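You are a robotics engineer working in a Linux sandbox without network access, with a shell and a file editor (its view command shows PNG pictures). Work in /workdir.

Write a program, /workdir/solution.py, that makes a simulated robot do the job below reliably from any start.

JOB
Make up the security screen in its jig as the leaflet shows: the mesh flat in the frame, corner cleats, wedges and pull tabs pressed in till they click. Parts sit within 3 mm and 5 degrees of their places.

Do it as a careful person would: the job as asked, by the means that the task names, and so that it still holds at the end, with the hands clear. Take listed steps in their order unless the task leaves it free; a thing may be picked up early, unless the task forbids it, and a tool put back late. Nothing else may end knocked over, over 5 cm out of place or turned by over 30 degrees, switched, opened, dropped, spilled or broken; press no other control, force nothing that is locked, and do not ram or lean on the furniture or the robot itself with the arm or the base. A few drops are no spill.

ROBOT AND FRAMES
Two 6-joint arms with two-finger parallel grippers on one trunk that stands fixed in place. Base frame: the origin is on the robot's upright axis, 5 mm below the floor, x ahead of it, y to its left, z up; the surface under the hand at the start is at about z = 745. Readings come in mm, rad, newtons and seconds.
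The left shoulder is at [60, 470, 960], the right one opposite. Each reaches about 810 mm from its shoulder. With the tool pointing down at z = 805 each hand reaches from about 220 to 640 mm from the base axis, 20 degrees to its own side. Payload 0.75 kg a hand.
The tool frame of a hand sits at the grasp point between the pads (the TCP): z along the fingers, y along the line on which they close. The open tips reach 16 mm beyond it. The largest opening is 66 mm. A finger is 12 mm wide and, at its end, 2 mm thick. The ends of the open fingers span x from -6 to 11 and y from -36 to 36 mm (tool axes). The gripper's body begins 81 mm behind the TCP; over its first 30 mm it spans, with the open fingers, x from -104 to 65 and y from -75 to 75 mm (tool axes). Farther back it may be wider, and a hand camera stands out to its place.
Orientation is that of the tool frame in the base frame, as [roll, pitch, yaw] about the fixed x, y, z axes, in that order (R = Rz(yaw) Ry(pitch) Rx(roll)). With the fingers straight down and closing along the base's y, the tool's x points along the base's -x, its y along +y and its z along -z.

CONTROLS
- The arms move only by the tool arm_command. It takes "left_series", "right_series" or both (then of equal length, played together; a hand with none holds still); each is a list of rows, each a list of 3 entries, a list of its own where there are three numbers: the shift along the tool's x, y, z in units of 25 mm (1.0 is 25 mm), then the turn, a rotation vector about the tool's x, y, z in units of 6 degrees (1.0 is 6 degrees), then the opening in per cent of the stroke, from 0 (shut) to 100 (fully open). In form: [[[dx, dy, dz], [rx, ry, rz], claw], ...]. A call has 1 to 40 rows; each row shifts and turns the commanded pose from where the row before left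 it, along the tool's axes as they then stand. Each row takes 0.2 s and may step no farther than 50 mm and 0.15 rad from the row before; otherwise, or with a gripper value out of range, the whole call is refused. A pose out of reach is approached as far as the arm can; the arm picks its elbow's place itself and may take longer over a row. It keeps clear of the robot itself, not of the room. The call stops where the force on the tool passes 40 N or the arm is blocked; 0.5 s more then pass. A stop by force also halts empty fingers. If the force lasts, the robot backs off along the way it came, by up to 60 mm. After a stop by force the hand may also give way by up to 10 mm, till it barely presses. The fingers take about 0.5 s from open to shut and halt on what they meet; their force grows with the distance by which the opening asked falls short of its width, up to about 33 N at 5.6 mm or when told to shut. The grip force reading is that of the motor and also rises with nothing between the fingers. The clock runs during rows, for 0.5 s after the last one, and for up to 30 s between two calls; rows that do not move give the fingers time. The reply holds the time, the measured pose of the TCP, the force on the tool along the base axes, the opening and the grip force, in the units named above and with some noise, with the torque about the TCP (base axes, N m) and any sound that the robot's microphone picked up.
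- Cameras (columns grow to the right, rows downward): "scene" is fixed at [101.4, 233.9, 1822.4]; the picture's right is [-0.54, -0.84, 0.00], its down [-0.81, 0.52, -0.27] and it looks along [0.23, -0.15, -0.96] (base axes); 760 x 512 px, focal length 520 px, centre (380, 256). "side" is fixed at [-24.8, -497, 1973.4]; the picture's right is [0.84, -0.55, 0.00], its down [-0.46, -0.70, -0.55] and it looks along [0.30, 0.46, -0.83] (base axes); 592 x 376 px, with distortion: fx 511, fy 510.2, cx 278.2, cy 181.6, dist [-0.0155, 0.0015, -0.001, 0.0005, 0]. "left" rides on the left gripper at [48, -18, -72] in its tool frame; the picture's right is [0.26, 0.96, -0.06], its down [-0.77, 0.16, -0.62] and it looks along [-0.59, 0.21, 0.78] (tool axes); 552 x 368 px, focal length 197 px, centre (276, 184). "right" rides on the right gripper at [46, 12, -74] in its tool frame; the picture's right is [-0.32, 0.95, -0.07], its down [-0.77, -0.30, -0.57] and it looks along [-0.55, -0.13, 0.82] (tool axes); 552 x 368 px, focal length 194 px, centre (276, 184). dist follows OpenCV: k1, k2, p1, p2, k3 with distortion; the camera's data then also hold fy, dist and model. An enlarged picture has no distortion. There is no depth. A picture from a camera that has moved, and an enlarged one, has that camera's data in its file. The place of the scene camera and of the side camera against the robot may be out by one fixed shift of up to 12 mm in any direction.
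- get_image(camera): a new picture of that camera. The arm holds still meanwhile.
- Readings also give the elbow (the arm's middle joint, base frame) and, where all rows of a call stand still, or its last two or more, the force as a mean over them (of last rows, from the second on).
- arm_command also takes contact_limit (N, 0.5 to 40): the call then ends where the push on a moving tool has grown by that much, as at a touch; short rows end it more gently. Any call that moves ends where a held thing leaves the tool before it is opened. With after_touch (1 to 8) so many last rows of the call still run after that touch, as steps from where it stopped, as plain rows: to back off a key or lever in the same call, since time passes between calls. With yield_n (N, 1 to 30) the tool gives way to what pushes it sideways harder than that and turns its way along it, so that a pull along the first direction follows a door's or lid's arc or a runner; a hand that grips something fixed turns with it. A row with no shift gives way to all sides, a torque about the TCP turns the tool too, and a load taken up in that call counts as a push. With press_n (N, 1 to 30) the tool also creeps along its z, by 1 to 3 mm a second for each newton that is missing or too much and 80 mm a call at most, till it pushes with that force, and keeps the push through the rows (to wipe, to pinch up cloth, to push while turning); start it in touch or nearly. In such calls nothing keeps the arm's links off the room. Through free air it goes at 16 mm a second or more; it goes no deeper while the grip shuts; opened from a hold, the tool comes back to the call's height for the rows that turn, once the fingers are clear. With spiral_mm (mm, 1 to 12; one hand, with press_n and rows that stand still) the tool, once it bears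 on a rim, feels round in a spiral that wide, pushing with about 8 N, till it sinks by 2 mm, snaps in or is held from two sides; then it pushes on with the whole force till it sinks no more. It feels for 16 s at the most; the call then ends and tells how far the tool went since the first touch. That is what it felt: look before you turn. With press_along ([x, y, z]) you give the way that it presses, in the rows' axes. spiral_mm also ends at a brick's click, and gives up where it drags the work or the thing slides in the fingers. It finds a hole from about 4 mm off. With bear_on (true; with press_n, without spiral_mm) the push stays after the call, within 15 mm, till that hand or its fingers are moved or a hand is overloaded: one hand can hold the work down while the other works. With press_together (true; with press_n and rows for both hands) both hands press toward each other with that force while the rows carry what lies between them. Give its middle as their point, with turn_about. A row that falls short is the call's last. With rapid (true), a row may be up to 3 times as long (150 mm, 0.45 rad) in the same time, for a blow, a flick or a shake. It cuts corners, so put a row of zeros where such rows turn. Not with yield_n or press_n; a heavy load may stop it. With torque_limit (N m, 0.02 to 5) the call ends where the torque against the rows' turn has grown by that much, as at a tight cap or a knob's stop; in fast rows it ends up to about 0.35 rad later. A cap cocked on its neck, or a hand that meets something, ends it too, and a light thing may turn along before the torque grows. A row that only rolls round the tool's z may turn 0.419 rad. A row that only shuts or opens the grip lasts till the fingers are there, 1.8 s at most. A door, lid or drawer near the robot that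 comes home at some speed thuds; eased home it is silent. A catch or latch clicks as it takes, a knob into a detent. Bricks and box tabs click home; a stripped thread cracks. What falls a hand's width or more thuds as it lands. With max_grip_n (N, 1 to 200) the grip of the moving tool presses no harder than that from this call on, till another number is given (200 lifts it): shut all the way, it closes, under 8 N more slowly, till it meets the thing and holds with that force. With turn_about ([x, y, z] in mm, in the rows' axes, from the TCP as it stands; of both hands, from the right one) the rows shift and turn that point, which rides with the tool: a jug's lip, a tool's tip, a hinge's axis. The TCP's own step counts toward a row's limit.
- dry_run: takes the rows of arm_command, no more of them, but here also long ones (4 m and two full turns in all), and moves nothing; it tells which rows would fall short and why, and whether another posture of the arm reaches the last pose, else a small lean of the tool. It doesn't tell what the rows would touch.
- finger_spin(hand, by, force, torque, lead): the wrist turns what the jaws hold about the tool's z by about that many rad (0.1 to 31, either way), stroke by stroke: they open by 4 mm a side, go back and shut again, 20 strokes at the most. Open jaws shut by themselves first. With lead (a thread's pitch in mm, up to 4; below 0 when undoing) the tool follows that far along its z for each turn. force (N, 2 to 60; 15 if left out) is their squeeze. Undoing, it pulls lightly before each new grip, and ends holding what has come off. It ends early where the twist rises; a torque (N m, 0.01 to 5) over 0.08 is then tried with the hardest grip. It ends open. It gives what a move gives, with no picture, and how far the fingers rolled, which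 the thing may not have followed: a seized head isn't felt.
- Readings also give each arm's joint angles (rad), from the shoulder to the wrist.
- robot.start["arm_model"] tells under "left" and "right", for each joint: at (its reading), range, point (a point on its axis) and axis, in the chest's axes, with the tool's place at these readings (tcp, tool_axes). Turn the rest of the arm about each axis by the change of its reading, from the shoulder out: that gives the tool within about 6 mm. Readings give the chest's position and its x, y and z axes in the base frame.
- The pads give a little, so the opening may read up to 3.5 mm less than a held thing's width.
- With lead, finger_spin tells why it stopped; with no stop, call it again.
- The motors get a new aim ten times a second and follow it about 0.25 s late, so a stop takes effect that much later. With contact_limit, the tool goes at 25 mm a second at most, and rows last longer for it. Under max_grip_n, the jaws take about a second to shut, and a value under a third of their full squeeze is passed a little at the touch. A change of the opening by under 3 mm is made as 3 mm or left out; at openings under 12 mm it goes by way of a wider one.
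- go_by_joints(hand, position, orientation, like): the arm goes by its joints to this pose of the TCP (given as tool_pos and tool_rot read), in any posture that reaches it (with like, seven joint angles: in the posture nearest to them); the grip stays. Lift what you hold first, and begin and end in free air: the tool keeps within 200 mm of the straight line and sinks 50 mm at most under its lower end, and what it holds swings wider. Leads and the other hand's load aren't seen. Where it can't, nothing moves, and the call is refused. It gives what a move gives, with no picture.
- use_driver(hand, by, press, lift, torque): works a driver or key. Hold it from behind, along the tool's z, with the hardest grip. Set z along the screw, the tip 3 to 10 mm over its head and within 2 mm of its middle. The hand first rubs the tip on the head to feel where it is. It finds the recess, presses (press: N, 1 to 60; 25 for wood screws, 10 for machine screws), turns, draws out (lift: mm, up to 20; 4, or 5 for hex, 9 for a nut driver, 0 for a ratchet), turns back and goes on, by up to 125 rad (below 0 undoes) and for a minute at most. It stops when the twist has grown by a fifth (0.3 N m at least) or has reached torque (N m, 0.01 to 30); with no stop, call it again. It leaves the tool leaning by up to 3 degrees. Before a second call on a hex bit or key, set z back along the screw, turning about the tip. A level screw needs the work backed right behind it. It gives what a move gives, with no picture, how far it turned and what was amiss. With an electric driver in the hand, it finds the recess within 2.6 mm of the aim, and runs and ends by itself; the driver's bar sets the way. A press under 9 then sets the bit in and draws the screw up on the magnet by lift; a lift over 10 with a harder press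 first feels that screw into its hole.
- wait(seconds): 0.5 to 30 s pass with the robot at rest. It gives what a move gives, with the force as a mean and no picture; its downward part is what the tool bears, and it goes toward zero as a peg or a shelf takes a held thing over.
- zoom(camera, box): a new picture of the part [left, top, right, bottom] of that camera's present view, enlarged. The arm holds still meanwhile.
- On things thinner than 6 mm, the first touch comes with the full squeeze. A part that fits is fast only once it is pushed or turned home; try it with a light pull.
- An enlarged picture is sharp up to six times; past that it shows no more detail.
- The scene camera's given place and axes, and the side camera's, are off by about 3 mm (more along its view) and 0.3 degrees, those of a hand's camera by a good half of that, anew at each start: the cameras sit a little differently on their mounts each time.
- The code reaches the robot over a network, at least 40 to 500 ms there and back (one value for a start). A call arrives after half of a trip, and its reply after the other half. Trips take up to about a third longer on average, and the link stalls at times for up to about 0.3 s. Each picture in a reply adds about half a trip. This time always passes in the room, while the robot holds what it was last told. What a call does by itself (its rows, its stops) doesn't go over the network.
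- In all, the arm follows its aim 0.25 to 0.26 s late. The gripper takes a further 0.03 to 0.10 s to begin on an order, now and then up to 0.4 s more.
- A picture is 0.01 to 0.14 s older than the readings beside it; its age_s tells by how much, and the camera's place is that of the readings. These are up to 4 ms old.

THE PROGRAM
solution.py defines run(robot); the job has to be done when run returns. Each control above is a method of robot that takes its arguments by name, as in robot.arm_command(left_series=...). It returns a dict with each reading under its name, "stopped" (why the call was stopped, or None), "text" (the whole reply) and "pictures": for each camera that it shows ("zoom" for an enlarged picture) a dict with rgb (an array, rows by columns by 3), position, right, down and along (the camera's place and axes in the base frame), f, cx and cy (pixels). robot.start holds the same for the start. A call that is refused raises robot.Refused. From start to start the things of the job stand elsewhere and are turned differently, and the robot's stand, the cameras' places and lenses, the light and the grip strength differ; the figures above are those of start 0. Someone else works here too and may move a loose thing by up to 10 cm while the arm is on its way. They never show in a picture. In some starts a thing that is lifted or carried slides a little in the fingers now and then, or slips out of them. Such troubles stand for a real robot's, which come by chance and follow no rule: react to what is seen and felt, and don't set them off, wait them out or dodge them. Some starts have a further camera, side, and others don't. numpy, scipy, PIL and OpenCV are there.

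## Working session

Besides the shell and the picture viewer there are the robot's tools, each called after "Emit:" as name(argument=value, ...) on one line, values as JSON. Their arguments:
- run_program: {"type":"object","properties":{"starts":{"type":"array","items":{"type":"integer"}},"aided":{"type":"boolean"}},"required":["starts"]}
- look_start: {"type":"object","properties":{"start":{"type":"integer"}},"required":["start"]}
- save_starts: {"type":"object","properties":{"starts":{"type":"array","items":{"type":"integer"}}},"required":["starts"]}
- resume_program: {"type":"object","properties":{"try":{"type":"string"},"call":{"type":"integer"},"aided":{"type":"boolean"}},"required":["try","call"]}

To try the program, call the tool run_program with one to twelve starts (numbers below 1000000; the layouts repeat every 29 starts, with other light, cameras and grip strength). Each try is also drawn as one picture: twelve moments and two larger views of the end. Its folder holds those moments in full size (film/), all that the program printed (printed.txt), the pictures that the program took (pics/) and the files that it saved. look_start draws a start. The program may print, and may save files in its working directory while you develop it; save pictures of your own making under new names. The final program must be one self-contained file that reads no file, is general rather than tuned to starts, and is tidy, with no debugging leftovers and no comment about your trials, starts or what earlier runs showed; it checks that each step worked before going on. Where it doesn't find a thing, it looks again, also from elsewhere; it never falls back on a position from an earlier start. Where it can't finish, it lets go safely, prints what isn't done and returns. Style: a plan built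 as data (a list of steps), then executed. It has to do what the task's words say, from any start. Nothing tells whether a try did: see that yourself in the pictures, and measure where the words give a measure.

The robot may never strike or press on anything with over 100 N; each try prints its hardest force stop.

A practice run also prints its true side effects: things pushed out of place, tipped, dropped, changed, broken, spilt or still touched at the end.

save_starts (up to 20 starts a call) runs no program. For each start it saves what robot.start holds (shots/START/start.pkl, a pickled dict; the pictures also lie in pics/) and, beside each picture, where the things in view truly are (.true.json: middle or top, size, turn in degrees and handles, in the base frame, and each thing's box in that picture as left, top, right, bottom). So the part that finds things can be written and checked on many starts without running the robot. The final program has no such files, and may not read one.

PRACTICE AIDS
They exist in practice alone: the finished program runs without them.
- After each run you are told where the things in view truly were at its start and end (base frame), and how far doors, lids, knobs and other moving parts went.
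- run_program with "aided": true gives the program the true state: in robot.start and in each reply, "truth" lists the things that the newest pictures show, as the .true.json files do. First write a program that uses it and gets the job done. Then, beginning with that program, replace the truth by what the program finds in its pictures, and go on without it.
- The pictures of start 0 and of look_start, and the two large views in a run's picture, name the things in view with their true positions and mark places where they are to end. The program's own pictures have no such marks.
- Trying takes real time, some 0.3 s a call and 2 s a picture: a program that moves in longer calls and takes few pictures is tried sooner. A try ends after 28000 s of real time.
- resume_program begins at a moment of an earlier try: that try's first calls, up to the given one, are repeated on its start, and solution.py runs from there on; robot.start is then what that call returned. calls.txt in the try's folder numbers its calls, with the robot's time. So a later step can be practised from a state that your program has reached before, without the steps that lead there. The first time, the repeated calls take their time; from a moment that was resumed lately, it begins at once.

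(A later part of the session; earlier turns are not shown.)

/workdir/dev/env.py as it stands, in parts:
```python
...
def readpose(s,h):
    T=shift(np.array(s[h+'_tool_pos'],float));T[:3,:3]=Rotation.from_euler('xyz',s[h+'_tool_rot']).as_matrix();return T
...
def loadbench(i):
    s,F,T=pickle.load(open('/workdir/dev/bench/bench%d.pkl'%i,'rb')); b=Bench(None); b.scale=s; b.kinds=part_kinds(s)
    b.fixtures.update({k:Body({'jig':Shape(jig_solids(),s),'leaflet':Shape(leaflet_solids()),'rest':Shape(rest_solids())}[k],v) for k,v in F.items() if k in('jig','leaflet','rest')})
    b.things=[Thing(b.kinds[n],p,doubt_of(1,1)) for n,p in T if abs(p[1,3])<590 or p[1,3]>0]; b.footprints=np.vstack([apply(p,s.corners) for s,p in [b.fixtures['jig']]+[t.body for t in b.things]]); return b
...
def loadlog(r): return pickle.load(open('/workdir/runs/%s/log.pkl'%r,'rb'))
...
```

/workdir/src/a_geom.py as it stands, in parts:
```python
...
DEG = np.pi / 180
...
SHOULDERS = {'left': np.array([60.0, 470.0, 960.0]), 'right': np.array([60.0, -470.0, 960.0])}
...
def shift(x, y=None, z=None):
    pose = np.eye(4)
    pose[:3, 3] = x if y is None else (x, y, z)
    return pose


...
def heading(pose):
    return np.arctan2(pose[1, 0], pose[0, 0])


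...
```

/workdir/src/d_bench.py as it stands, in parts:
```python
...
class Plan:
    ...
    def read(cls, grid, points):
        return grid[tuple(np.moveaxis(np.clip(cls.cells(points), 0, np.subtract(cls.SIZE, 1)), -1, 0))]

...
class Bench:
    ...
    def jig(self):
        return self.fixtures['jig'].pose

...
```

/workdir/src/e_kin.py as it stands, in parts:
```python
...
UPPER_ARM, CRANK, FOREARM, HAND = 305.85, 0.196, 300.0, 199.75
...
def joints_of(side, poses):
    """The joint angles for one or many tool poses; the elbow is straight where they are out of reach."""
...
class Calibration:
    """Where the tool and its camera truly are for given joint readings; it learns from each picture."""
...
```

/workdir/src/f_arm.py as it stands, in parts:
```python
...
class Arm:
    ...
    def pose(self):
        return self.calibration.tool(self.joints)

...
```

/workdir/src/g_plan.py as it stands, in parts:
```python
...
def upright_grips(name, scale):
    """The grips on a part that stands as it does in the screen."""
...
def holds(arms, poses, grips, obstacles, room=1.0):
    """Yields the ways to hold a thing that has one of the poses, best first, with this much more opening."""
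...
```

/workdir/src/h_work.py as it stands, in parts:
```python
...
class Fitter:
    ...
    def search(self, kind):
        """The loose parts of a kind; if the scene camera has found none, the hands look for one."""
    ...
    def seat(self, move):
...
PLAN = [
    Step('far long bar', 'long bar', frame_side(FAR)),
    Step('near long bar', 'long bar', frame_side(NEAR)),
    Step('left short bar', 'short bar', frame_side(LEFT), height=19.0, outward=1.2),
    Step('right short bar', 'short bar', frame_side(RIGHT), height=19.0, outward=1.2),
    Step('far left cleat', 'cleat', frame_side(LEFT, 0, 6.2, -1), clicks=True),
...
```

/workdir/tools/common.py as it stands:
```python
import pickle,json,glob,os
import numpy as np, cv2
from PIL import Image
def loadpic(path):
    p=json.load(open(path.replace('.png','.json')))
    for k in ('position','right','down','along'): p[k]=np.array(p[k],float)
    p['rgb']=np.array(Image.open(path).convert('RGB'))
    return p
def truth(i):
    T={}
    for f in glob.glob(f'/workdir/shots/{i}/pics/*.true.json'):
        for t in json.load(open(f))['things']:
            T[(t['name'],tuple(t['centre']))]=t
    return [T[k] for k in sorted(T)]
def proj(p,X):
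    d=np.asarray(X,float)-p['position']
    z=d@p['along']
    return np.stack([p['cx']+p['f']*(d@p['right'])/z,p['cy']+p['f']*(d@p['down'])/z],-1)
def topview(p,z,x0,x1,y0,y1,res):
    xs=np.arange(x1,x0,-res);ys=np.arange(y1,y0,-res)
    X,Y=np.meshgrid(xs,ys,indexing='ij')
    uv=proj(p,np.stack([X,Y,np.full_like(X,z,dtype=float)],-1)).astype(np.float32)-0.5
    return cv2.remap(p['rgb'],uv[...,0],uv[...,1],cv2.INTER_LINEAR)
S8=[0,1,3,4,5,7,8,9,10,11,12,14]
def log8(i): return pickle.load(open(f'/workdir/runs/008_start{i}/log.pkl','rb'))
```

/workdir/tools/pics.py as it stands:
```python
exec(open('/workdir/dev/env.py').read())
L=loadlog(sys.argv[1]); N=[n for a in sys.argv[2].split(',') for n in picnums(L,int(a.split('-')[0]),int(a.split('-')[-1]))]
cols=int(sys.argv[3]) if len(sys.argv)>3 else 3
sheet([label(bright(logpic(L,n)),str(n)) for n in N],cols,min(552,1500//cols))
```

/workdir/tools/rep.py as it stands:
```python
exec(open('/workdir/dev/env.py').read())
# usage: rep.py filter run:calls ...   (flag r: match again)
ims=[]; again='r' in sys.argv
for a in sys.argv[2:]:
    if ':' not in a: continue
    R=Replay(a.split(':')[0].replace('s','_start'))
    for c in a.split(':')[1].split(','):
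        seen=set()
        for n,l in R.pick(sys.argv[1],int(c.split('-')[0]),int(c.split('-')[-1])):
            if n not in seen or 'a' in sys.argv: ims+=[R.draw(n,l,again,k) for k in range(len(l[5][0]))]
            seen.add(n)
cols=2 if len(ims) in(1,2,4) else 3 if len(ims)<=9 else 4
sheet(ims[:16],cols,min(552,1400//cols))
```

```bash
cd /workdir && for r in "11 98 105" "11 126 131" "11 280 285" "7 50 57" "5 337 343"; do set -- $r; echo == $r; python3 tools/show.py 018_start$1 $2 $3 cm | cut -c1-330 | sed 's/\[.stopped in row.*measured one.,\?//' ; done; grep -il "slip" runs/018_start*/printed.txt; python3 tools/pics.py 018_start11 98,102,126,280 4
```

```text
== 11 98 105
98    refind.learn 0.41/146 [ 0.2 -0.1 -0.3 -0.  -0.  -0. ]
99 glide.glide.follow l 4 136.6 [393.6, 343.3, 752.8] F [-4.1, 0.4, 3.8] w 48.0
100 new.pick.grip l 2 137.8 [393.9, 343.3, 752.5] F [-2.8, 0.2, 3.2] w 37.5
101 glide.glide.follow l 4 139.3 [393.1, 344.5, 788.2] F [4.1, -1.3, -6.7] w 37.5
102    pick.watch_load 0.60/236 [-0.2  0.3 -0.8 -0.1 -0.7 -1.1]
102    pick.watch_load 0.57/212 [-0.2  0.4 -0.7 -0.3  0.1 -1.1]
103 arm_command stopped in row 4 (left hand): the held thing left the tool; the commanded pose is now the measured one ]
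103 arrive.arrive.follow l 17 141.8 [451.0, 299.1, 809.2] F [-0.4, -0.9, 0.8] w 0.0
104 carry_out.free_hands.grip l 2 143.0 [452.3, 300.1, 808.8] F [2.3, -0.7, -0.7] w 12.1
105 glide.glide.follow l 4 144.5 [450.6, 301.6, 837.1] F [-0.6, -0.4, -4.4] w 12.1
== 11 126 131
126    refind.learn 0.70/264 [-0.1 -0.1 -0.2  0.1 -0.2  0. ]
127 glide.glide.follow l 4 178.6 [399.2, 338.4, 757.0] F [-6.9, 3.4, 11.4] w 48.4
128 new.pick.grip l 2 179.8 [399.9, 338.4, 757.0] F [-4.2, 1.0, 4.1] w 37.8
129 arm_command stopped in row 4 (left hand): the held thing left the tool; the commanded pose is now the measured one ]
129 glide.glide.follow l 4 181.8 [402.0, 339.4, 793.7] F [2.3, 0.2, 0.5] w 0.0
130 carry_out.free_hands.grip l 2 182.8 [401.0, 340.4, 793.0] F [1.2, 0.1, -0.1] w 12.1
131 glide.glide.follow l 4 184.2 [399.0, 343.1, 821.9] F [-0.2, 0.1, -4.7] w 12.1
== 11 280 285
280    refind.learn 0.62/223 [ 0.2 -0.  -0.1  0.   0.1 -0. ]
281 glide.glide.follow l 4 424.2 [547.7, 401.4, 752.0] F [-3.2, 0.2, 1.5] w 47.4
282 new.pick.grip l 2 425.5 [546.8, 401.1, 751.2] F [-4.9, 0.8, 2.6] w 36.3
283 arm_command stopped in row 4 (left hand): the held thing left the tool; the commanded pose is now the measured one ]
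283 glide.glide.follow l 4 427.4 [544.7, 401.5, 784.2] F [0.6, -0.2, -0.4] w 0.0
284 carry_out.free_hands.grip l 2 428.7 [545.3, 402.8, 784.1] F [1.6, -1.1, -0.2] w 12.1
285 glide.glide.follow l 4 430.1 [544.4, 405.1, 810.4] F [0.7, -0.3, -3.8] w 12.1
== 7 50 57
50    refind.learn 0.59/233 [ 0.2  0.4  0.2 -0.   0.6  0. ]
51 glide.glide.follow l 3 82.2 [605.8, 256.7, 752.7] F [-10.0, 2.4, 2.4] w 48.9
52 new.pick.grip l 2 83.4 [607.0, 256.7, 752.5] F [-5.0, 0.6, 1.3] w 38.1
53 glide.glide.follow l 4 84.9 [604.5, 258.4, 779.9] F [10.7, -2.6, -5.2] w 38.1
54    pick.watch_load 0.64/251 [-0.1  0.3 -0.5 -0.1  0.2  0.4]
54    pick.watch_load 0.64/250 [-0.1  0.6 -0.6 -0.2  0.3  0.4]
55 arm_command stopped in row 6 (left hand): the held thing left the tool; the commanded pose is now the measured one ]
55 arrive.arrive.follow l 40 87.9 [604.4, 259.7, 853.1] F [-8.3, 1.5, 0.3] w 0.0
56 carry_out.free_hands.grip l 2 88.9 [604.7, 260.0, 852.9] F [-2.8, 1.6, -0.4] w 11.9
57 glide.glide.follow l 4 90.3 [604.4, 261.8, 876.7] F [-0.7, -0.2, -2.7] w 11.9
== 5 337 343
337 glide.glide.follow r 4 653.8 [490.5, -407.5, 755.3] F [-0.1, -0.4, 3.4] w 46.6
338 new.pick.grip r 2 655.2 [490.4, -407.5, 755.3] F [-1.6, 0.2, 2.6] w 34.6
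339 glide.glide.follow r 4 656.8 [489.1, -407.6, 789.4] F [-1.2, -0.3, -4.3] w 34.6
340    pick.watch_load 0.70/277 [ 0.2  0.2  0.2  0.   0.  -0.1]
340    pick.watch_load 0.70/277 [ 0.2  0.2  0.2  0.   0.  -0.1]
341 arm_command stopped in row 17 (right hand): the held thing left the tool; the commanded pose is now the measured one ]
341 arrive.arrive.follow r 18 662.2 [515.3, -243.5, 812.9] F [-2.2, -0.5, -0.3] w 0.0
342 carry_out.free_hands.grip r 2 663.5 [514.9, -242.8, 812.9] F [-1.8, -1.1, -0.2] w 12.0
343 glide.glide.follow r 4 665.1 [514.5, -240.5, 839.0] F [0.9, -0.6, -3.5] w 12.0
runs/018_start11/printed.txt
runs/018_start5/printed.txt
runs/018_start7/printed.txt
```

View /tmp/a.png

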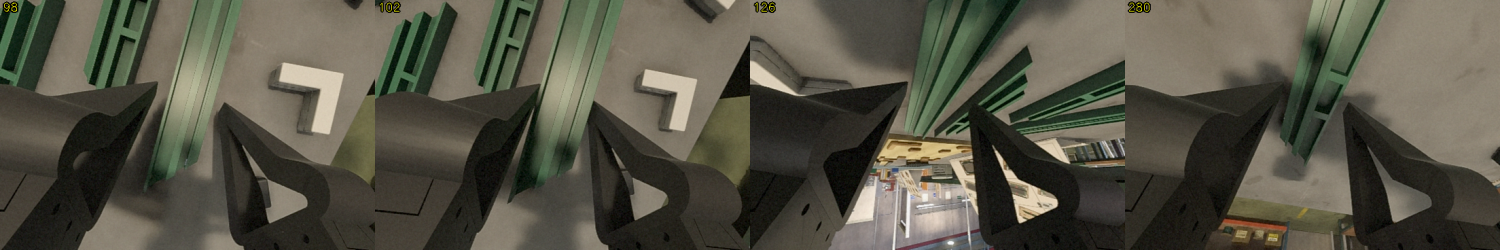

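```bash
cd /workdir && cat dev/t_plan.py; ls dev/bench; cat > /tmp/r1.py <<'E'
exec(open('/workdir/dev/env.py').read())
class A:
    def __init__(s,side): s.side=side; s.calibration=Calibration(side,np.eye(4))
arms=[A(s) for s in SHOULDERS]
for i in range(15):
    try: b=loadbench(i)
    except Exception as e: continue
    out=[]
    for k in (0,4,5,9):
        st=PLAN[k]; seat=b.jig@shift((b.scale-1)*st.place[:3,3])@st.place; G=upright_grips(st.kind,b.scale); best=[]
        for mr in (0,7,15):
            T=np.array([g.pose for g in G if abs(np.degrees(np.arcsin(g.pose[2,1])))<=mr+.1])
            best.append(max((605.85-np.linalg.norm((seat@T)[:,:3,3]-HAND*(seat@T)[:,:3,2]-SHOULDERS[a.side],axis=1)).max() for a in arms))
        h=next(holds(arms,[seat],G,[b.fixtures['jig']],-4),None)
        out.append('%s c%.1f'%(np.round(best).astype(int),h.cost if h else 99))
    print(i,b.jig[:2,3].round(),round(heading(b.jig)/DEG),round(b.scale,2),*out)
E
python3 /tmp/r1.py
```

```text
exec(open('/workdir/dev/env.py').read())
class R: pass
for i in map(int,sys.argv[1:]):
    b=loadbench(i); r=R(); r.start=pickle.load(open('/workdir/shots/%d/start.pkl'%i,'rb')); f=Fitter(r); f.bench=b; out=[]; t0=time.time()
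    for st in PLAN:
        kind=st.kind; seat=b.jig@shift((b.scale-1)*st.place[:3,3])@st.place; T=[t for t in b.of_kind(kind) if not t.seated]; txt=''.join(w[0] for w in kind.split()).upper()+':'
        for hop in range(6):
            if not T: break
            mv=st.choose(b,f.arms,[t for t in T if b.on_jig(t.middle)] or T,seat,[])
            if not mv: txt+='XXX'; T[0].pose=seat; T[0].seated=True; break
            txt+=mv.arm.side[0]+{'haul':'~','relay':'^' if b.on_jig(Thing(mv.thing.kind,mv.goal,0).middle) else '_'}.get(mv.manner,'')+('%.0f'%mv.cost if mv.cost>2.5 and mv.manner in('seat','spread') else ''); mv.thing.pose=mv.goal
            if mv.manner=='spread': txt+=str(apply(inv(seat)@mv.goal@mv.grip.pose,TIP)[:2].round())+str(np.degrees(np.arctan2(*(mv.goal@mv.grip.pose)[1::-1,2])).round())+'y%+d'%round((mv.goal@mv.grip.pose)[2,1])
            if mv.manner in('seat','spread'): mv.thing.seated=True; break
            face=min(mv.thing.kind.faces,key=lambda face:np.linalg.norm((face-mv.goal)[2,:3]))
            mv.thing.pose=lying(mv.thing.kind.shape,face,*mv.thing.middle[:2],heading(mv.goal),corners_of(mv.thing.body)[:,2].min())
        out.append(txt)
    print(i,' '.join(out),'%.0fs'%(time.time()-t0),flush=True)
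bench0.pkl
bench1.pkl
bench10.pkl
bench11.pkl
bench12.pkl
bench14.pkl
bench3.pkl
bench4.pkl
bench5.pkl
bench7.pkl
bench8.pkl
bench9.pkl
0 [453. 110.] -85 1.0 [141 155 166] c0.0 [227 240 252] c0.0 [63 77 91] c0.8 [156 173 189] c0.0
1 [527.   9.] -85 0.94 [37 50 61] c3.4 [100 114 127] c0.2 [ 88  99 109] c0.5 [54 69 85] c1.9
3 [444.  69.] -93 0.96 [104 118 130] c0.2 [203 215 226] c0.0 [ 91 107 122] c0.2 [117 134 151] c0.1
4 [506.  18.] -91 0.98 [36 50 61] c3.1 [124 136 148] c0.2 [ 98 111 124] c0.3 [51 68 84] c1.9
5 [ 515. -137.] -96 0.98 [ 90 105 117] c0.4 [27 42 57] c2.7 [195 206 217] c0.0 [104 121 138] c0.2
7 [546. -41.] -92 1.07 [17 31 43] c4.6 [58 70 81] c1.2 [115 127 138] c0.3 [33 50 66] c3.1
8 [530.  49.] -84 1.05 [49 63 74] c2.6 [132 145 157] c0.1 [62 73 84] c1.1 [66 83 98] c1.4
9 [502. 112.] -84 1.07 [ 92 107 119] c0.4 [195 206 217] c0.0 [33 46 58] c2.4 [108 125 141] c0.2
10 [ 506. -112.] -90 0.98 [69 84 96] c0.7 [28 43 56] c2.8 [185 196 205] c0.0 [ 81  98 116] c0.3
11 [508.  12.] -89 1.02 [38 51 63] c3.3 [120 133 145] c0.2 [103 115 127] c0.3 [54 71 86] c1.9
12 [475.   1.] -85 1.03 [ 78  91 101] c1.3 [134 148 162] c0.1 [134 145 156] c0.2 [ 97 113 127] c0.8
14 [444. -87.] -97 1.04 [147 161 172] c0.0 [ 86  99 111] c0.4 [219 233 246] c0.0 [165 181 197] c0.0
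```

```bash
cd /workdir && python3 tools/show.py 018_start5 304 318 nv | cut -c1-130;  python3 tools/show.py 018_start5 381 600 n | cut -c1-130; for i in 4 14; do echo == $i; python3 tools/show.py 018_start$i 0 420 n | cut -c1-130 | sed -n '1,/STEP 4/p' | grep -v "press 6"; done
```

```text
304    pick w 34.6 in hand [-0.5  0.2  0.4  0.2 -0.8  0.2]
306 arrive [ 3.1 -3.1 -0.4 -0.4 -0.   0.2] lag [10 -9 -5 -3  0 13]
308 arrive [ 1.3  0.1  1.6 -0.  -0.4  0.1] lag [ 7 -5 -7  4  3  3]
309 arrive [ 1.   1.1 -1.2 -0.1  0.1 -0.2] lag [  6 -13   2   1  -2   2]
310 arrive [ 0.2 -1.   0.3  0.3  0.  -0.1] lag [10 -7 -6 -5  5  8]
311 arrive [-1.6 -0.6  1.4  0.  -0.1 -0. ] lag [  7  -1 -13  -1   4   2]
312 arrive [ 0.5 -0.9  2.2 -0.1 -0.   0.4] lag [ 10   2 -11  -5   1  16]
313 arrive [ 1.2  3.4 -2.3  0.3 -0.  -0.1] lag [  6 -11   0  -6   5   6]
314 arrive [-2.8  0.2 -1.   0.  -0.1 -0.2] lag [  3  -4 -15   3  10  -8]
315 arrive [-0.2 -2.  -0.7 -0.1  0.1  0.1] lag [  8  -4 -14  -1   9   5]
316 arrive [ 1.7 -0.5  1.3 -0.1 -0.   0. ] lag [ 9 -5 -6 -2  2  8]
317 arrive [ 2.1  0.  -0.5  0.  -0.1 -0.1] lag [ 10 -10  -2   0   4   5]
317   ! seat the right arm does not come to rest where it should
318 glide [ 0.  0. 20.] err [-1.2  0.4 -1.3 -0.2  0.5  0.2]
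381    seat right cost 0.0 at [ 0.  17.6  2. ] z [0. 0.] off [-0.5 -0.2 -1.  -1.2 -0.2  0.2] click False
381 STEP 4 far left cleat
383    survey c[341 -48 750] c[ 330 -193  750] c[426  46 750] c[386 244 750]
391    pick w 13.6 in hand [ 0.2 -1.4  0.1 -1.6  0.5  1.5]
424    lower [ 0.1 -1.   0.9 -0.3  0.2  0.2]
426    press 6.0 False
432 arm_command None ['right hand out of reach, approached as far as the arm can: row 1 (row 1: joint 2 at its end (1 is at the sh
433    press 30.0 False
436    seat right cost 3.5 at [ 7.6 40.1 11.8] z [ -6. -28.] off [ 0.2 -0.7  0.2 -2.2  0.6  0. ] click False
447    touch 1.4
451 arm_command None ['heard: snap']
452    press 30.0 True
453 STEP 5 far right cleat
464    pick w 13.2 in hand [ 0.4 -0.   0.6 -0.1  0.5 -0.1]
477    lower [ 0.6 -0.   1.9 -0.2 -0.  -0.1]
479    press 6.0 False
484 arm_command None ['heard: snap']
485    press 30.0 True
487    seat right cost 0.0 at [ 7.6 24.4  9.4] z [0. 0.] off [ 0.3 -0.1  0.9 -0.6  1.4 -0.4] click True
487 STEP 6 near right cleat
502    pick w 13.2 in hand [-0.4  0.2 -0.7  0.7 -0.4  0.4]
518    lower [-0.7 -0.5  0.4 -0.7  0.2  0.3]
520    press 6.0 False
526 arm_command None ['heard: snap']
527    press 30.0 True
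529    seat right cost 0.4 at [24.4  7.6 11.1] z [20.  0.] off [-0.1 -0.2 -0.9 -0.8  0.2 -0.7] click True
529 STEP 7 near left cleat
540    pick w 13.4 in hand [ 0.2 -1.6 -0.6 -0.3 -1.8 -1.3]
552   ! seat the left arm does not come to rest where it should
561    lower [ 1.1  1.6  0.4  0.9 -0.6 -0.3]
567    survey c[339 -96 750]
577    pick w 13.2 in hand [-0.  -0.3  1.3  0.5  0.3 -0.3]
587    lower [ 0.3 -0.6  2.4 -0.3 -0.7  0.2]
589    press 6.0 False
594 arm_command None ['heard: snap']
595    press 30.0 True
597    seat right cost 0.1 at [24.4  7.6 10.3] z [-10.   0.] off [ 0.4 -0.3  1.4 -0.   0.1  0.4] click True
597 STEP 8 mesh
599    survey m[ 585 -473  769]
== 4
0 STEP 0 far long bar
24    survey lb[466 408 749] lb[579 330 749]
36   ! pick the long bar is not where it was
36   ! seat the long bar is not where it was
41    survey lb[579 330 749] lb[518 351 749]
53    pick w 35.1 in hand [-2.2  0.7  1.5 -2.4 -1.8  0.7]
81    lower [-0.1  0.1  1.4 -0.   0.7  0.3]
87    seat left cost 3.8 at [37.1 17.6  8.2] z [-35.  -9.] off [-1.3  0.2  1.  -1.9 -3.4 -0.5] click False
97    pick w 34.6 in hand [ 3.2  0.2 -2.1 -6.4  2.6 -0.2]
113    lower [-2.8 -1.1  3.6 -4.1  2.   0. ]
124    lower [-0.8 -3.1  3.7 -9.8  2.5  0.5]
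137    lower [ -0.6  -2.3   2.3 -10.1   0.4   0.5]
154    lower [ -0.9  -2.2   2.5 -10.1   0.3   0.2]
158   ! seat the long bar does not go in
166    lower [-1.  -4.2  0.8 -0.3  0.4  0.2]
172    survey lb[494 309 749] lb[579 330 749]
183    pick w 35.9 in hand [ 0.2 -0.4 -0.7 -0.1 -0.2 -1.3]
192    lower [ 0.1 -0.3 -0.4  0.   0.   0.3]
198    seat left cost 4.4 at [37.1 17.6  7.7] z [-28. -10.] off [-0.1 -0.7 -1.7 -1.3 -0.3  0.3] click False
198 STEP 1 near long bar
208    pick w 34.6 in hand [ 0.  -0.1 -0.9 -0.5  0.2  0.2]
217    lower [-0.7 -0.   0.6  0.1 -0.2  0.2]
223    seat left cost 0.0 at [ 0.  17.6  2.9] z [10.  0.] off [-0.5  0.3 -0.1 -0.1 -0.6  0.1] click False
223 STEP 2 left short bar
225    survey sb[671 155 749] sb[387 325 749]
235    pick w 34.6 in hand [ 0.1  0.2  0.8  0.1  0.1 -0.1]
242    lower [0.3 0.7 0.7 0.4 0.2 0. ]
248    seat left cost 0.1 at [ 0.  17.6  2.9] z [-10.   0.] off [ 0.1 -0.6  0.6  0.9  1.2  0.3] click False
248 STEP 3 right short bar
250    inspect [165.9 238.5 -12.7   0.5  -0.3 -80.3]
258    touch 2.7
267    haul left cost 6.6 at [-27.8  20.   17. ] z [30. 25.] to [625.2 234.8 747.8]
278    pick w 34.6 in hand [ 1.9 -0.   0.6  0.  -0.   0.8]
284    lower [ 0.   0.6 -0.3  0.2  0.1  0.1]
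286    relay left cost 4.8 at [-29.3  17.6   4.3] z [28.  0.] to [490.  -19.4 774.2]
305    pick w 34.6 in hand [ 0.5  0.   3.6  1.  -0.3  0. ]
315    lower [-1.   1.4  2.9 -0.  -0.3 -0.2]
321    seat right cost 0.2 at [ 0.  17.6  3.7] z [20.  0.] off [ 0.1 -0.6  1.7 -1.1 -1.2 -0.5] click False
328    touch -0.9
331    press 12.0 False
333 STEP 4 far left cleat
== 14
0 STEP 0 far long bar
25    survey lb[513 199 749] lb[616 200 749]
43    pick w 37.4 in hand [-1.1  0.2  1.3 -0.7  0.4 -0.2]
48    lower [0.4 0.  0.2 0.1 0.1 0.2]
50    relay left cost 3.4 at [ 0.  18.7  2.9] z [10.  0.] to [415.4  -5.1 768.8]
69    pick w 37.4 in hand [0.9 0.  6.  0.3 0.2 0.3]
78    lower [ 0.8  0.   4.1 -0.1  0.1 -0.1]
106    lower [ 1.   0.4  4.4 -0.  -0.1  0. ]
121    lower [ 1.1 -0.4  4.3 -0.1 -0.5  0.1]
147    lower [ 2.  -0.5  4.5 -0.  -0.5 -0. ]
151   ! seat the long bar does not go in
159    lower [-0.  -1.1  4.4 -0.4  0.4  0. ]
165    survey lb[ 460 -169  769] lb[616 200 749]
176    pick w 37.4 in hand [ 1.4  0.3 -0.3  0.  -0.1  0.3]
184    lower [ 1.1  0.2  1.  -0.4 -0.2  0.1]
190    seat right cost 0.4 at [-20.8  18.7   2.9] z [10.  0.] off [ 1.5 -0.  -1.7 -1.4  0.3 -0.1] click False
196    touch 2.3
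199    press 12.0 False
201 STEP 1 near long bar
211    pick w 38.2 in hand [ 0.3  0.1  0.3  1.8 -0.8  0.2]
216    lower [ 0.2 -0.5 -0.4 -0.5  0.1  0.1]
218    relay left cost 5.6 at [ 0.  18.7  5.6] z [ 0. 11.] to [534.5 205.  749.3]
227    pick w 37.4 in hand [-0.1  0.   0.5  0.4 -0.1  0. ]
233    lower [-0.5  0.2  0.9  0.2 -0.2  0.3]
239    seat left cost 0.4 at [ 0.  18.7  4.3] z [28.  0.] off [ 0.3  0.3  0.3  0.3  0.2 -0. ] click False
239 STEP 2 left short bar
241    survey sb[451 265 749] sb[362 238 749]
250    pick w 37.4 in hand [ 0.8  0.3  0.1  1.  -0.3 -0.3]
256    lower [-0.5  0.7  0.6  0.1  0.3  0. ]
262    seat left cost 0.2 at [ 0.  18.7  3.7] z [-20.   0.] off [-1.1 -0.4  1.3 -0.2 -0.1  0.1] click False
262 STEP 3 right short bar
272    pick w 37.4 in hand [ 1.   0.1  1.4 -0.6 -0.5 -0.1]
278    lower [ 1.1 -1.7 -0.1 -0.1 -0.2 -0. ]
280    relay left cost 3.2 at [ 0.  18.7  2.9] z [-10.   0.] to [371.8 -34.2 776.3]
290    pick w 37.4 in hand [-0.3  0.2  0.9 -0.4  0.   0.3]
297    lower [-0.5  1.2  0.2  0.2  0.  -0.2]
303    seat right cost 0.0 at [ 0.  18.7  2. ] z [0. 0.] off [-0.7 -0.6 -1.3 -2.3  0.  -0. ] click False
303 STEP 4 far left cleat
```

```bash
cd /workdir && python3 tools/show.py 018_start4 78 98 m | cut -c1-130; python3 tools/show.py 018_start11 172 181 m | cut -c1-130; python3 tools/rep.py 'refind|look' 018s4:87-87 018s11:180-180 018s14:62-66 a
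```

```text
78    look.learn 0.52/79 [-0.2  0.1 -0.1  0.  -0.   0. ]
78    bring.watch_load 0.56/220 [ 0.   0.1  0.  -0.2 -0.2 -0. ]
78    bring.watch_load 0.56/222 [ 0.   0.4 -0.1 -0.7 -0.4  0. ]
84    look.learn 0.48/94 [-0.  -0.  -0.5  0.  -0.  -0. ]
84    seat.watch_load 0.55/214 [-0.3  0.5  0.3  0.2 -2.2  0.8]
84    seat.watch_load 0.56/217 [-0.3  0.6  0.4  0.2 -2.2  0.8]
87    look.learn 0.59/125 [-0.1  0.4  0.   0.   0.1  0. ]
87    refind.learn 0.62/190 [-0.2 -0.9  0.6  3.7  0.5 -0.9]
89    look.learn 0.58/157 [-0.2 -0.  -0.   0.   0.   0. ]
89    refind.learn 0.56/169 [-0.1 -1.1  0.5  0.7  0.3  0.4]
91    look.learn 0.51/114 [ 0.   0.1  0.   0.  -0.  -0. ]
91    refind.learn 0.60/193 [-0.1  0.3 -1.6 -1.8  2.5  0.4]
97    look.learn 0.62/69 [ 0.   0.3 -0.1 -0.   0.   0. ]
97    pick.watch_load 0.64/223 [-0.7  2.  -1.8 -1.9 -5.2 -0.3]
97    pick.watch_load 0.67/263 [-0.6  2.9 -2.  -2.6 -6.2 -0.4]
173    look.learn 0.61/127 [-0.   0.1  0.4  0.   0.  -0. ]
173    bring.watch_load 0.68/268 [-0.   0.   0.  -0.1 -0.1 -0. ]
173    bring.watch_load 0.68/268 [-0.   0.1  0.  -0.2 -0.1 -0. ]
177    look.learn 0.64/129 [ 0.2 -0.   0.1  0.1  0.  -0. ]
177    seat.watch_load 0.50/198 [-0.4 -0.   0.9  0.2 -1.  -0. ]
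177    seat.watch_load 0.52/204 [-0.5 -0.6  2.   1.6 -0.9  0.2]
180    look.learn 0.61/174 [-0.   0.2 -0.2 -0.  -0.   0. ]
180    refind.learn 0.57/228 [ 0.1 -1.4 -0.3  1.7 -1.6 -0.5]
```

View /tmp/a.png

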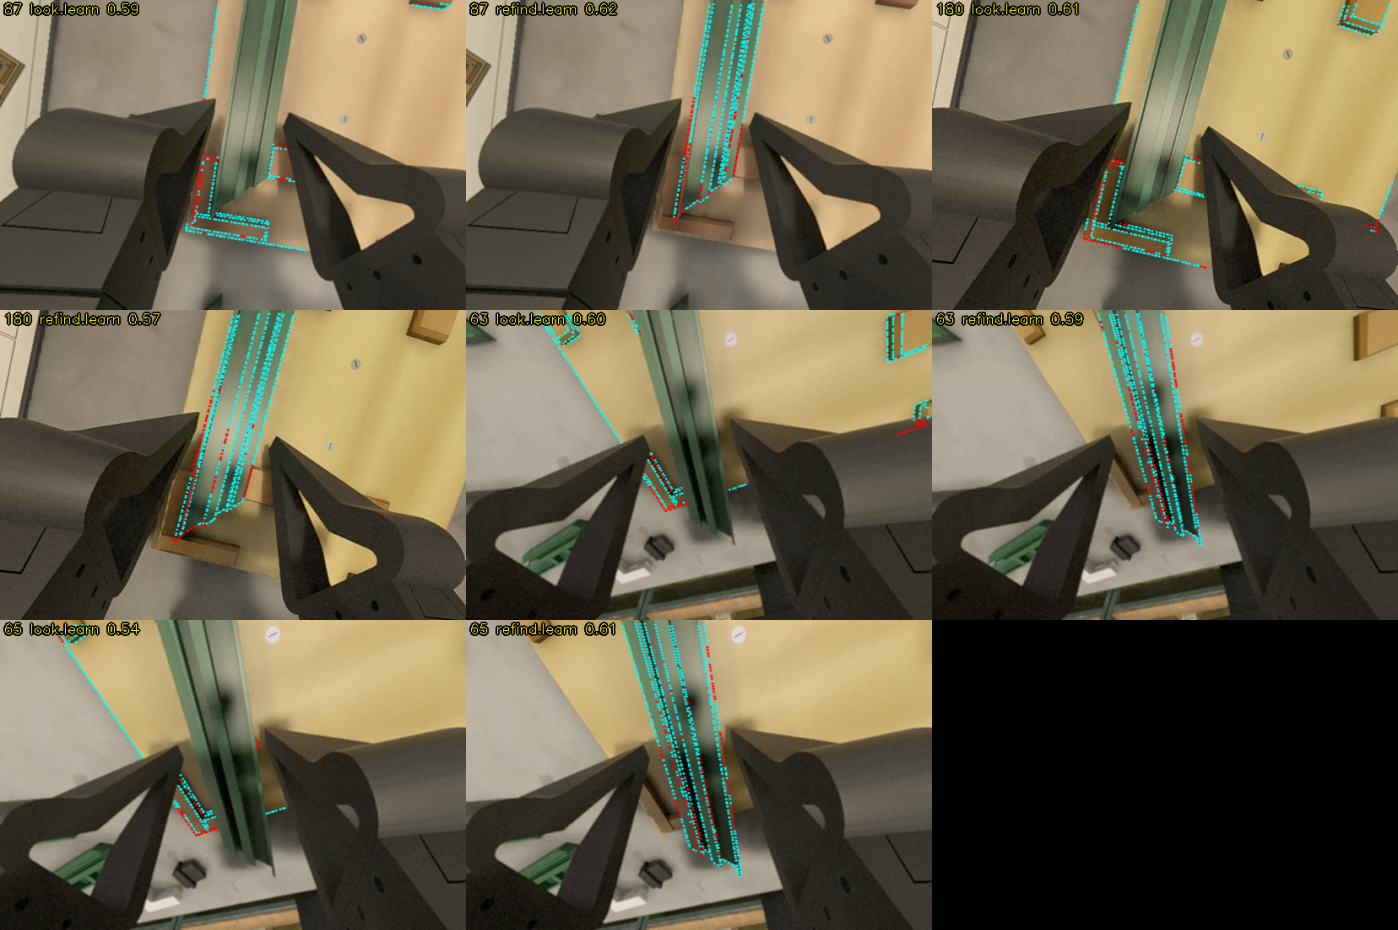

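```bash
cd /workdir && cat > tools/tr.py <<'E'
import pickle,sys,re
L=pickle.load(open('/workdir/runs/%s/log.pkl'%sys.argv[1].replace('s','_start'),'rb')); a,b=int(sys.argv[2]),int(sys.argv[3]); seen=set()
for l in L:
    if l[0]=='call' and a<=l[1]<=b and isinstance(l[4],dict):
        new=[t for t in ('%s y%d t%d %s'%(' '.join('%d'%c for c in t['centre']),t['yaw'],t['tilt'],'-'.join('%d'%z for z in t['foot_top_z'])) for t in l[4].get('truth',[]) if re.search(sys.argv[4],t['name'])) if t not in seen]
        seen|=set(new)
        if new: print(l[1],' | '.join(new))
E
python3 tools/tr.py 018s4 76 198 'long frame'; echo; python3 tools/tr.py 018s11 170 205 'long frame'; echo; python3 tools/tr.py 018s14 48 80 'long frame';  python3 tools/show.py 018_start14 62 70 cv | cut -c1-130;
```

```text
76 580 15 772 y89 t6 761-783 | 583 329 744 y-83 t0 737-751
77 579 16 770 y89 t5 759-781
78 578 16 769 y89 t5 758-780
79 578 16 759 y89 t5 748-770
80 579 15 759 y89 t5 748-770
81 579 15 758 y90 t5 748-769
82 578 15 758 y89 t7 749-767
83 579 15 758 y89 t7 749-768
85 578 15 756 y89 t0 749-762
95 579 15 756 y89 t0 749-763
96 577 19 781 y89 t9 771-791
97 576 20 781 y89 t9 771-791
98 579 15 789 y89 t8 776-802
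99 578 15 788 y89 t8 775-801
100 579 16 774 y89 t8 761-787
101 578 14 774 y89 t8 761-787
102 580 15 775 y89 t8 762-787
103 580 14 774 y89 t8 761-787
104 580 15 774 y89 t9 761-787
105 579 16 773 y89 t9 760-786
106 580 16 774 y89 t8 761-787
107 578 14 774 y89 t8 761-786
108 578 14 775 y89 t8 762-787
109 579 14 773 y89 t8 760-786
110 579 14 772 y89 t8 760-785
111 580 13 760 y89 t8 750-769
113 580 12 760 y89 t8 750-770
114 580 11 759 y90 t9 748-770
117 578 14 761 y90 t8 751-771
118 579 14 793 y89 t12 781-806
119 579 14 793 y89 t12 780-806
120 579 14 776 y89 t12 763-789
122 581 14 760 y89 t12 748-771
123 581 13 759 y89 t12 749-770
124 582 13 759 y90 t12 749-770
125 582 13 759 y89 t12 749-770
128 580 15 766 y89 t12 754-777
129 579 14 791 y89 t12 779-803
131 579 15 774 y89 t12 762-785
132 579 14 772 y89 t12 759-784
135 579 14 759 y89 t11 749-769
136 581 14 759 y89 t12 749-769
138 581 13 759 y89 t12 749-769
139 582 13 759 y89 t12 749-769
141 580 14 763 y89 t11 752-774
142 580 15 790 y89 t11 779-801
143 580 15 789 y89 t11 778-800
144 579 13 773 y89 t12 761-785
145 579 14 772 y89 t12 761-784
146 578 14 770 y89 t11 759-782
147 581 14 773 y89 t12 762-784
148 579 14 772 y89 t11 761-784
149 579 15 772 y89 t11 761-784
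150 579 15 774 y89 t11 762-785
151 579 15 774 y89 t11 763-785
153 580 14 759 y89 t11 749-769
158 579 14 765 y88 t11 755-776
159 577 16 777 y88 t11 766-788
160 498 311 772 y90 t2 763-780
161 498 310 772 y90 t2 763-780
162 493 309 750 y89 t1 742-758
163 494 308 750 y90 t1 743-758
164 495 308 744 y90 t1 737-751
165 496 308 744 y90 t1 737-751
166 497 307 744 y90 t1 737-751
167 497 307 744 y90 t0 737-751
181 501 307 744 y89 t1 737-751
182 498 309 777 y89 t1 770-784
184 575 17 780 y89 t1 772-788
185 574 18 778 y89 t1 771-786
186 577 18 765 y89 t1 757-773
187 577 17 767 y89 t1 760-774
188 577 16 769 y89 t1 762-776
190 579 16 757 y89 t1 748-766
192 578 16 756 y89 t1 749-763
193 579 15 756 y89 t1 749-763
196 579 15 756 y89 t0 749-762

170 642 349 742 y55 t0 735-750 | 591 17 768 y91 t1 760-777
171 590 18 768 y91 t1 759-776
172 591 18 768 y91 t0 761-775
174 590 19 757 y91 t5 747-766
175 590 18 757 y91 t6 748-766
176 591 18 757 y91 t6 748-766
178 590 18 755 y91 t0 748-762
189 591 18 755 y91 t1 748-763
190 590 21 779 y91 t5 770-788
191 590 21 780 y91 t5 771-789
192 591 18 784 y91 t1 776-792
193 590 19 783 y91 t1 775-790
194 591 18 768 y91 t1 759-776
195 591 18 768 y91 t1 760-775
196 590 17 768 y91 t1 759-777
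197 590 18 769 y91 t1 761-777
199 590 19 755 y91 t2 748-763
200 590 19 755 y91 t1 748-763
201 591 18 755 y91 t2 748-763
203 591 18 755 y91 t0 748-762

48 629 203 742 y-116 t0 734-749 | 426 -6 762 y-20 t0 754-769
67 425 -7 762 y-20 t0 754-769
68 423 -10 786 y-20 t1 778-795
69 423 -10 787 y-20 t1 778-795
70 515 -86 823 y114 t6 806-841
71 531 -99 785 y83 t0 777-793
73 530 -99 768 y83 t0 760-776
74 530 -98 767 y83 t0 759-776
76 530 -98 759 y83 t0 752-767
79 530 -97 759 y83 t0 751-768
80 530 -97 759 y83 t0 751-767
62 arrive.arrive.follow r 11 130.1 [421.5, 0.1, 815.8] F [1.3, 1.2, 2.1] w 49.0
62 arrive [-0.4 -1.3 -0.7 -0.2  0.2  0. ] lag [  7  -4 -14   2   6   5]
64 arrive.arrive.follow r 5 132.4 [419.8, 3.8, 792.5] F [1.1, 0.5, 2.5] w 49.0
64 arrive [-1.2  0.2 -0.4 -0.3  0.1 -0. ] lag [ 4 -8 -6  4 -1  2]
66 glide.glide.follow r 3 134.5 [418.4, 2.4, 770.0] F [-6.4, -10.5, 2.1] w 49.0
66 glide [ -0.  -0. -17.] err [-1.5 -2.1 -4.8 -0.8  0.6 -0.1]
67 new.pick.grip r 2 136.1 [419.0, 2.8, 768.9] F [-3.6, -5.7, 0.8] w 37.4
68 glide.glide.follow r 4 137.6 [417.9, -0.7, 793.8] F [1.5, 1.1, -4.5] w 37.4
68 glide [ 0.  0. 35.] err [ -1.3  -3.  -10.4  -0.9   0.7  -0.1]
70 arrive.arrive.follow r 40 147.2 [516.4, -88.2, 825.9] F [12.1, 10.2, -4.2] w 37.4
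```

```bash
cd /workdir && ls . dev exp* runs 2>/dev/null | tr '\n' ' '; cat > /tmp/s1.py <<'E'
exec(open('/workdir/dev/env.py').read())
for r in sorted(glob.glob('/workdir/runs/018*')):
    L=loadlog(r.split('/')[-1]); E={'left':[],'right':[]}; last=None; N=[]
    for l in L:
        if l[0]=='call': last=l
        if l[0]=='move' and l[1].startswith('arrive') and 'settle' in last[5]:
            v=[float(x) for x in re.findall(r'-?\d+\.?\d*',l[1])]; h='left' if 'left_series' in last[3] else 'right'; E[h].append(v[:6]); N.append(len(last[3][h+'_series']))
    print(r[-8:],*['%s n%d %s'%(h,len(e),np.sqrt(np.mean(np.square(e),0))) for h,e in E.items() if e],Counter(N))
E
python3 /tmp/s1.py
```

```text
.: NOTES.md dev pics runs shots solution.py src start0 tools  dev: bench dbg.py dims.py dims_bar.py dims_fing.py dims_jig.py dims_rest.py env.py lib0.py old_shape.py rec.py t_cal.py t_hand.py t_plan.py t_survey.py truth0.pkl truth1.pkl truth10.pkl truth11.pkl truth12.pkl truth14.pkl truth3.pkl truth4.pkl truth5.pkl truth7.pkl truth8.pkl truth9.pkl x1.py x2.py x3.py x4.py  runs: 002_start3 003_start0 004_start0 005_start0 006_start0 007_start0 008_start0 008_start1 008_start10 008_start11 008_start12 008_start14 008_start3 008_start4 008_start5 008_start7 008_start8 008_start9 009_start0 010_start0 011_start0 012_start0 012_start1 012_start3 013_start0 014_start0 014_start1 015_start0 016_start0 016_start3 016_start9 017_start0 017_start9 018_start0 018_start11 018_start12 018_start14 018_start4 018_start5 018_start7 018_start9 8_start0 left n37 [0.85 0.79 1.15 0.21 0.19 0.15] right n2 [0.6  0.51 1.14 0.1  0.16 0.1 ] Counter({4: 15, 6: 12, 5: 11, 3: 1})
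_start11 left n54 [0.95 0.76 1.24 0.17 0.19 0.18] right n20 [0.95 1.2  1.86 0.2  0.18 0.25] Counter({6: 35, 5: 27, 4: 11, 3: 1})
_start12 left n53 [1.55 1.32 1.58 0.18 0.2  0.16] right n34 [0.98 0.82 1.46 0.16 0.18 0.16] Counter({6: 52, 5: 18, 4: 15, 3: 2})
_start14 left n27 [0.86 0.94 0.97 0.14 0.17 0.17] right n66 [0.94 0.8  1.2  0.19 0.2  0.14] Counter({6: 48, 5: 28, 4: 15, 3: 2})
8_start4 left n85 [0.96 0.93 1.15 0.17 0.22 0.17] right n25 [0.9  0.74 0.53 0.1  0.14 0.14] Counter({6: 46, 5: 33, 3: 17, 4: 14})
8_start5 left n34 [1.83 2.52 3.   0.43 0.32 0.25] right n115 [1.27 1.17 1.82 0.22 0.25 0.16] Counter({6: 77, 5: 44, 4: 23, 7: 2, 3: 2, 9: 1})
8_start7 left n3 [0.79 0.5  0.5  0.13 0.14 0.1 ] right n13 [0.74 0.9  1.08 0.11 0.2  0.11] Counter({5: 10, 4: 4, 6: 2})
8_start9 left n37 [0.84 0.55 1.42 0.2  0.22 0.16] right n12 [0.73 0.66 1.2  0.18 0.2  0.15] Counter({6: 18, 5: 15, 4: 12, 3: 4})
```

```bash
cd /workdir; head -c 1500 dev/x4.py; for f in x1 x2 x3; do echo; echo == $f; head -c 500 dev/$f.py; done; python3 tools/show.py 018_start5 540 553 v | cut -c1-130
```

```text
import pickle
def run(robot):
    rng=np.random.default_rng(int(abs(robot.start['left_tool_pos'][0]*10))); out=[]; f=Fitter(robot)
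    for a in f.arms: f.park(a)
    for a in f.arms:
        way=np.sign(SHOULDERS[a.side][1])
        f.travel(a,shift(400,way*250,900)@turn(-way*.5*Z)@DOWN); n=0
        while n<330:
            x,y=rng.uniform(190,370),way*rng.uniform(-130,640)
            az=np.arctan2(y-way*470,x-60)
            P=shift(x,y,rng.uniform(750,800))@turn(az*Z)@turn(DEG*np.array([rng.uniform(-25,25),rng.uniform(-40,20),0]))@turn(rng.uniform(-2.6,2.6)*Z)@DOWN
            if strain(a,P)==np.inf or not hand_fits(P,30,[]): continue
            q=joints_of(a.side,P); rows=[]; aim=a.aim; n+=1
            for j in [*np.linspace(a.joints,joints_of(a.side,shift(30,0,70)@P),4)[1:],q]:
                m=chain(a.side,j)[0]; row=inv(aim)@m; aim=m
                rows.append([(row[:3,3]/25).tolist(),(rotvec(row)/(6*DEG)).tolist(),50])
            out.append((a.side,P,robot.dry_run(**{a.side+'_series':rows})['text']))
    pickle.dump(out,open('dry.pkl','wb'))

== x1
import pickle
def run(robot):
    h='left'; LOG=[]
    def rp(s):
        T=shift(np.array(s[h+'_tool_pos'],float));T[:3,:3]=Rotation.from_euler('xyz',s[h+'_tool_rot']).as_matrix();return T
    S=dict(T=rp(robot.start),claw=0,last=robot.start)
    def rows(Q):
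        R=[]
        for q in Q:
            T=chain(h,q)[0]; d=inv(S['T'])@T; S['T']=T; R.append([(d[:3,3]/25).tolist(),(rotvec(d)/DEG/6).tolist(),S['claw']])
        return R
    def send(Q,tag,**k):
        r=S['last']=robot.arm_command
== x2
def run(robot):
    f=Fitter(robot); b=f.bench
    for a in f.arms: f.park(a)
    b.find_jig(); f.survey()
    steps=[Step('','long bar',frame_side(k),0) for k in(2,0)]+[Step('','short bar',frame_side(k),0) for k in(1,3)]+[Step('','cleat',frame_side(k,0,6.2,-1),0) for k in (0,3,1,2)]
    for n,st in enumerate(steps):
        seat=f.seat_of(st); note('STEP',st.kind); mv=f.fit(st); arm=mv.arm; th=mv.thing; t=tw(seat,th.pose)
        th.doubt=doubt_of(1.5,1.5); f.refind(arm,th); print(st.kind,t,tw(
== x3
np.set_printoptions(linewidth=200,suppress=True,precision=1)
def run(robot):
    a=Arm(robot,'left'); rng=np.random.default_rng(0); a.opening=0
    key=int(round(robot.start['pictures']['scene']['position'][0]))
    r,lean,roll={101:(520,0,0),292:(575,0.5,0.),-133:(560,0.3,0.35)}[min((101,292,-133),key=lambda k:abs(k-key))]
    P=shift(60,470,0)@turn(-.25*Z)@shift(r,0,1010)@turn([roll,-lean,0])@DOWN@shift(0,0,200)
    a.follow((joints_of('left',shift(0,0,60)@P),30)); a.anchor()
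    def T(q): ret541 arrive [-6.9  4.2 -3.   0.4  0.6  0.1] lag [ 15  16 -73  -6  33  12]
543 arrive [-3.1  5.6 -4.8  0.7  0.7  0.3] lag [ 11  12 -61  -3  30  11]
544 arrive [-4.5  1.6 -4.9  0.7  0.3 -0.2] lag [ 17   9 -58  -7  31  13]
545 arrive [ 0.1  3.9 -3.1  0.3  0.2 -0.1] lag [ 11  15 -72  -7  41  10]
546 arrive [-3.2  4.5 -4.7  0.9  0.5  0.1] lag [ 13  17 -77  -8  36  14]
547 arrive [-0.2  3.5 -4.5  1.   0.5  0. ] lag [ 10   8 -53  -4  25   3]
548 arrive [-2.   2.4 -0.5  0.2  0.   0. ] lag [ 13  22 -79 -11  38  15]
549 arrive [-2.7  4.8 -4.7  0.9  0.5 -0.3] lag [ 12  25 -83  -8  40   8]
550 arrive [-2.6  2.3 -4.8  0.8  0.6  0.3] lag [ 14  15 -54  -5  24  10]
551 arrive [-1.8  1.  -4.8  0.6  0.4 -0.2] lag [ 14   9 -53  -4  25   5]
552 arrive [-0.8  1.  -4.9  0.5  0.5  0.1] lag [ 14   1 -45   0  19   3]
553 glide [ 0.  0. 20.] err [-2.   3.1 -8.   0.2  0.5 -0.1]
```

```bash
cd /workdir && cat > /tmp/s2.py <<'E'
exec(open('/workdir/dev/env.py').read())
D=[]
for r in sorted(glob.glob('/workdir/runs/01[678]*')):
    L=loadlog(r.split('/')[-1]); last=None
    for l in L:
        if l[0]=='call': last=l
        if l[0]=='move' and l[1].startswith('arrive') and 'settle' in last[5]:
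            v=[float(x) for x in re.findall(r'-?\d+\.?\d*',l[1])]; h='left' if 'left_series' in last[3] else 'right'
            q=joints_of(h,readpose(last[4],h)); D.append([*q,*v,len(last[3][h+'_series']),int(r.split('start')[1])])
D=np.array(D)
for a,b in zip((0,.36,.42,.48,.55,.65,.8,1,1.3,1.6,2),(.36,.42,.48,.55,.65,.8,1,1.3,1.6,2,3)):
    d=D[(D[:,2]>=a)&(D[:,2]<b)]
    if len(d): print(a,len(d),'rms',np.sqrt((d[:,6:9]**2).mean(0)),'mean',d[:,6:9].mean(0),'lag',d[:,12:18].mean(0).round(),set(d[:,-1].astype(int).tolist()))
E
python3 /tmp/s2.py; cat dev/x3.py | tail -25
```

```text
np.set_printoptions(linewidth=200,suppress=True,precision=1)
def run(robot):
    a=Arm(robot,'left'); rng=np.random.default_rng(0); a.opening=0
    key=int(round(robot.start['pictures']['scene']['position'][0]))
    r,lean,roll={101:(520,0,0),292:(575,0.5,0.),-133:(560,0.3,0.35)}[min((101,292,-133),key=lambda k:abs(k-key))]
    P=shift(60,470,0)@turn(-.25*Z)@shift(r,0,1010)@turn([roll,-lean,0])@DOWN@shift(0,0,200)
    a.follow((joints_of('left',shift(0,0,60)@P),30)); a.anchor()
    def T(q): return chain('left',q)[0]
    for mode in('3+dup','3','1','2big','6','joints','1+dup'):
        out=[]
        for k in range(12):
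            q=joints_of('left',twisted(P,np.r_[rng.normal(0,1,3),rng.normal(0,.006,3)]))
            hook=np.array([-12,-22,-12,-15,22,-20])*1e-3*(2 if mode=='2big' else 1)
            rows=[T(q+2.2*hook)]*2+[T(q+hook)]
            n={'3+dup':3,'3':3,'1':1,'2big':2,'6':6,'joints':0,'1+dup':1}[mode]
            rows+=[T(q+hook*(n-1-j)/n) for j in range(n)]+[T(q)]*('dup' in mode)
            a.send(rows)
            if mode=='joints': a.aim=T(q); a.adrift=True; a.anchor()
            q1=a.joints; a.note(robot.wait(seconds=.5)); R=a.reply
            F=R.get('left_mean force',R['left_force']); tau=chain('left',q)[1].T@np.r_[F,np.array(R['left_torque'])*1000]/1000
            out.append(np.r_[(q-a.joints)*1000,twist_between(T(q),T(a.joints))*[1,1,1,1e3,1e3,1e3],tau,(a.joints-q1)*1000]); LOG.append(('data',mode,q,out[-1]))
        o=np.array(out)[1:]; print(mode,'lag',o.mean(0)[:6],'sd',o.std(0)[:6],'pose sd',o.std(0)[6:12],'tau sd',(o.std(0)[12:18]*1e6/Arm.STIFFNESS))Traceback (most recent call last):
  File "/tmp/s2.py", line 4, in <module>
    L=loadlog(r.split('/')[-1]); last=None
  File "<string>", line 46, in loadlog
FileNotFoundError: [Errno 2] No such file or directory: '/workdir/runs/017_start0/log.pkl'
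```

```bash
cd /workdir && sed -i 's/01\[678\]/01[68]/' /tmp/s2.py; python3 /tmp/s2.py
```

```text
0.48 3 rms [1.09 0.8  2.16] mean [-0.87  0.63 -1.13] lag [  3. -12.  -7.   2.   2.   2.] {12}
0.55 38 rms [1.29 1.1  2.46] mean [-0.23 -0.14 -0.74] lag [  4.  -3. -23.   3.   6.  -0.] {3, 12, 5}
0.65 93 rms [0.97 0.83 1.83] mean [-0.08  0.07 -0.42] lag [  4. -10.  -8.  -4.  -2.   5.] {0, 3, 4, 5, 7, 9, 11, 12, 14}
0.8 231 rms [1.03 1.12 1.67] mean [-0.16  0.2  -0.41] lag [ 5. -9. -9.  1.  1.  1.] {0, 3, 4, 5, 7, 9, 11, 12, 14}
1 182 rms [1.05 1.04 1.4 ] mean [-0.15 -0.01 -0.24] lag [ 6. -8. -6.  1.  0.  3.] {0, 3, 4, 5, 7, 9, 11, 12, 14}
1.3 198 rms [ 9.29  1.62 25.1 ] mean [ 6.89 -0.74 18.74] lag [ 25.  60.  32. -42. -55.  56.] {0, 3, 4, 5, 9, 11, 12, 14}
1.6 99 rms [1.06 1.13 1.04] mean [ 0.19 -0.09  0.29] lag [ 6. -6. -6. -1.  2.  3.] {0, 3, 4, 5, 9, 11, 12, 14}
2 64 rms [1.37 1.03 0.94] mean [ 0.75 -0.07  0.5 ] lag [ 4. -4.  1. -2. -2.  1.] {0, 3, 4, 5, 9, 11, 12, 14}
```

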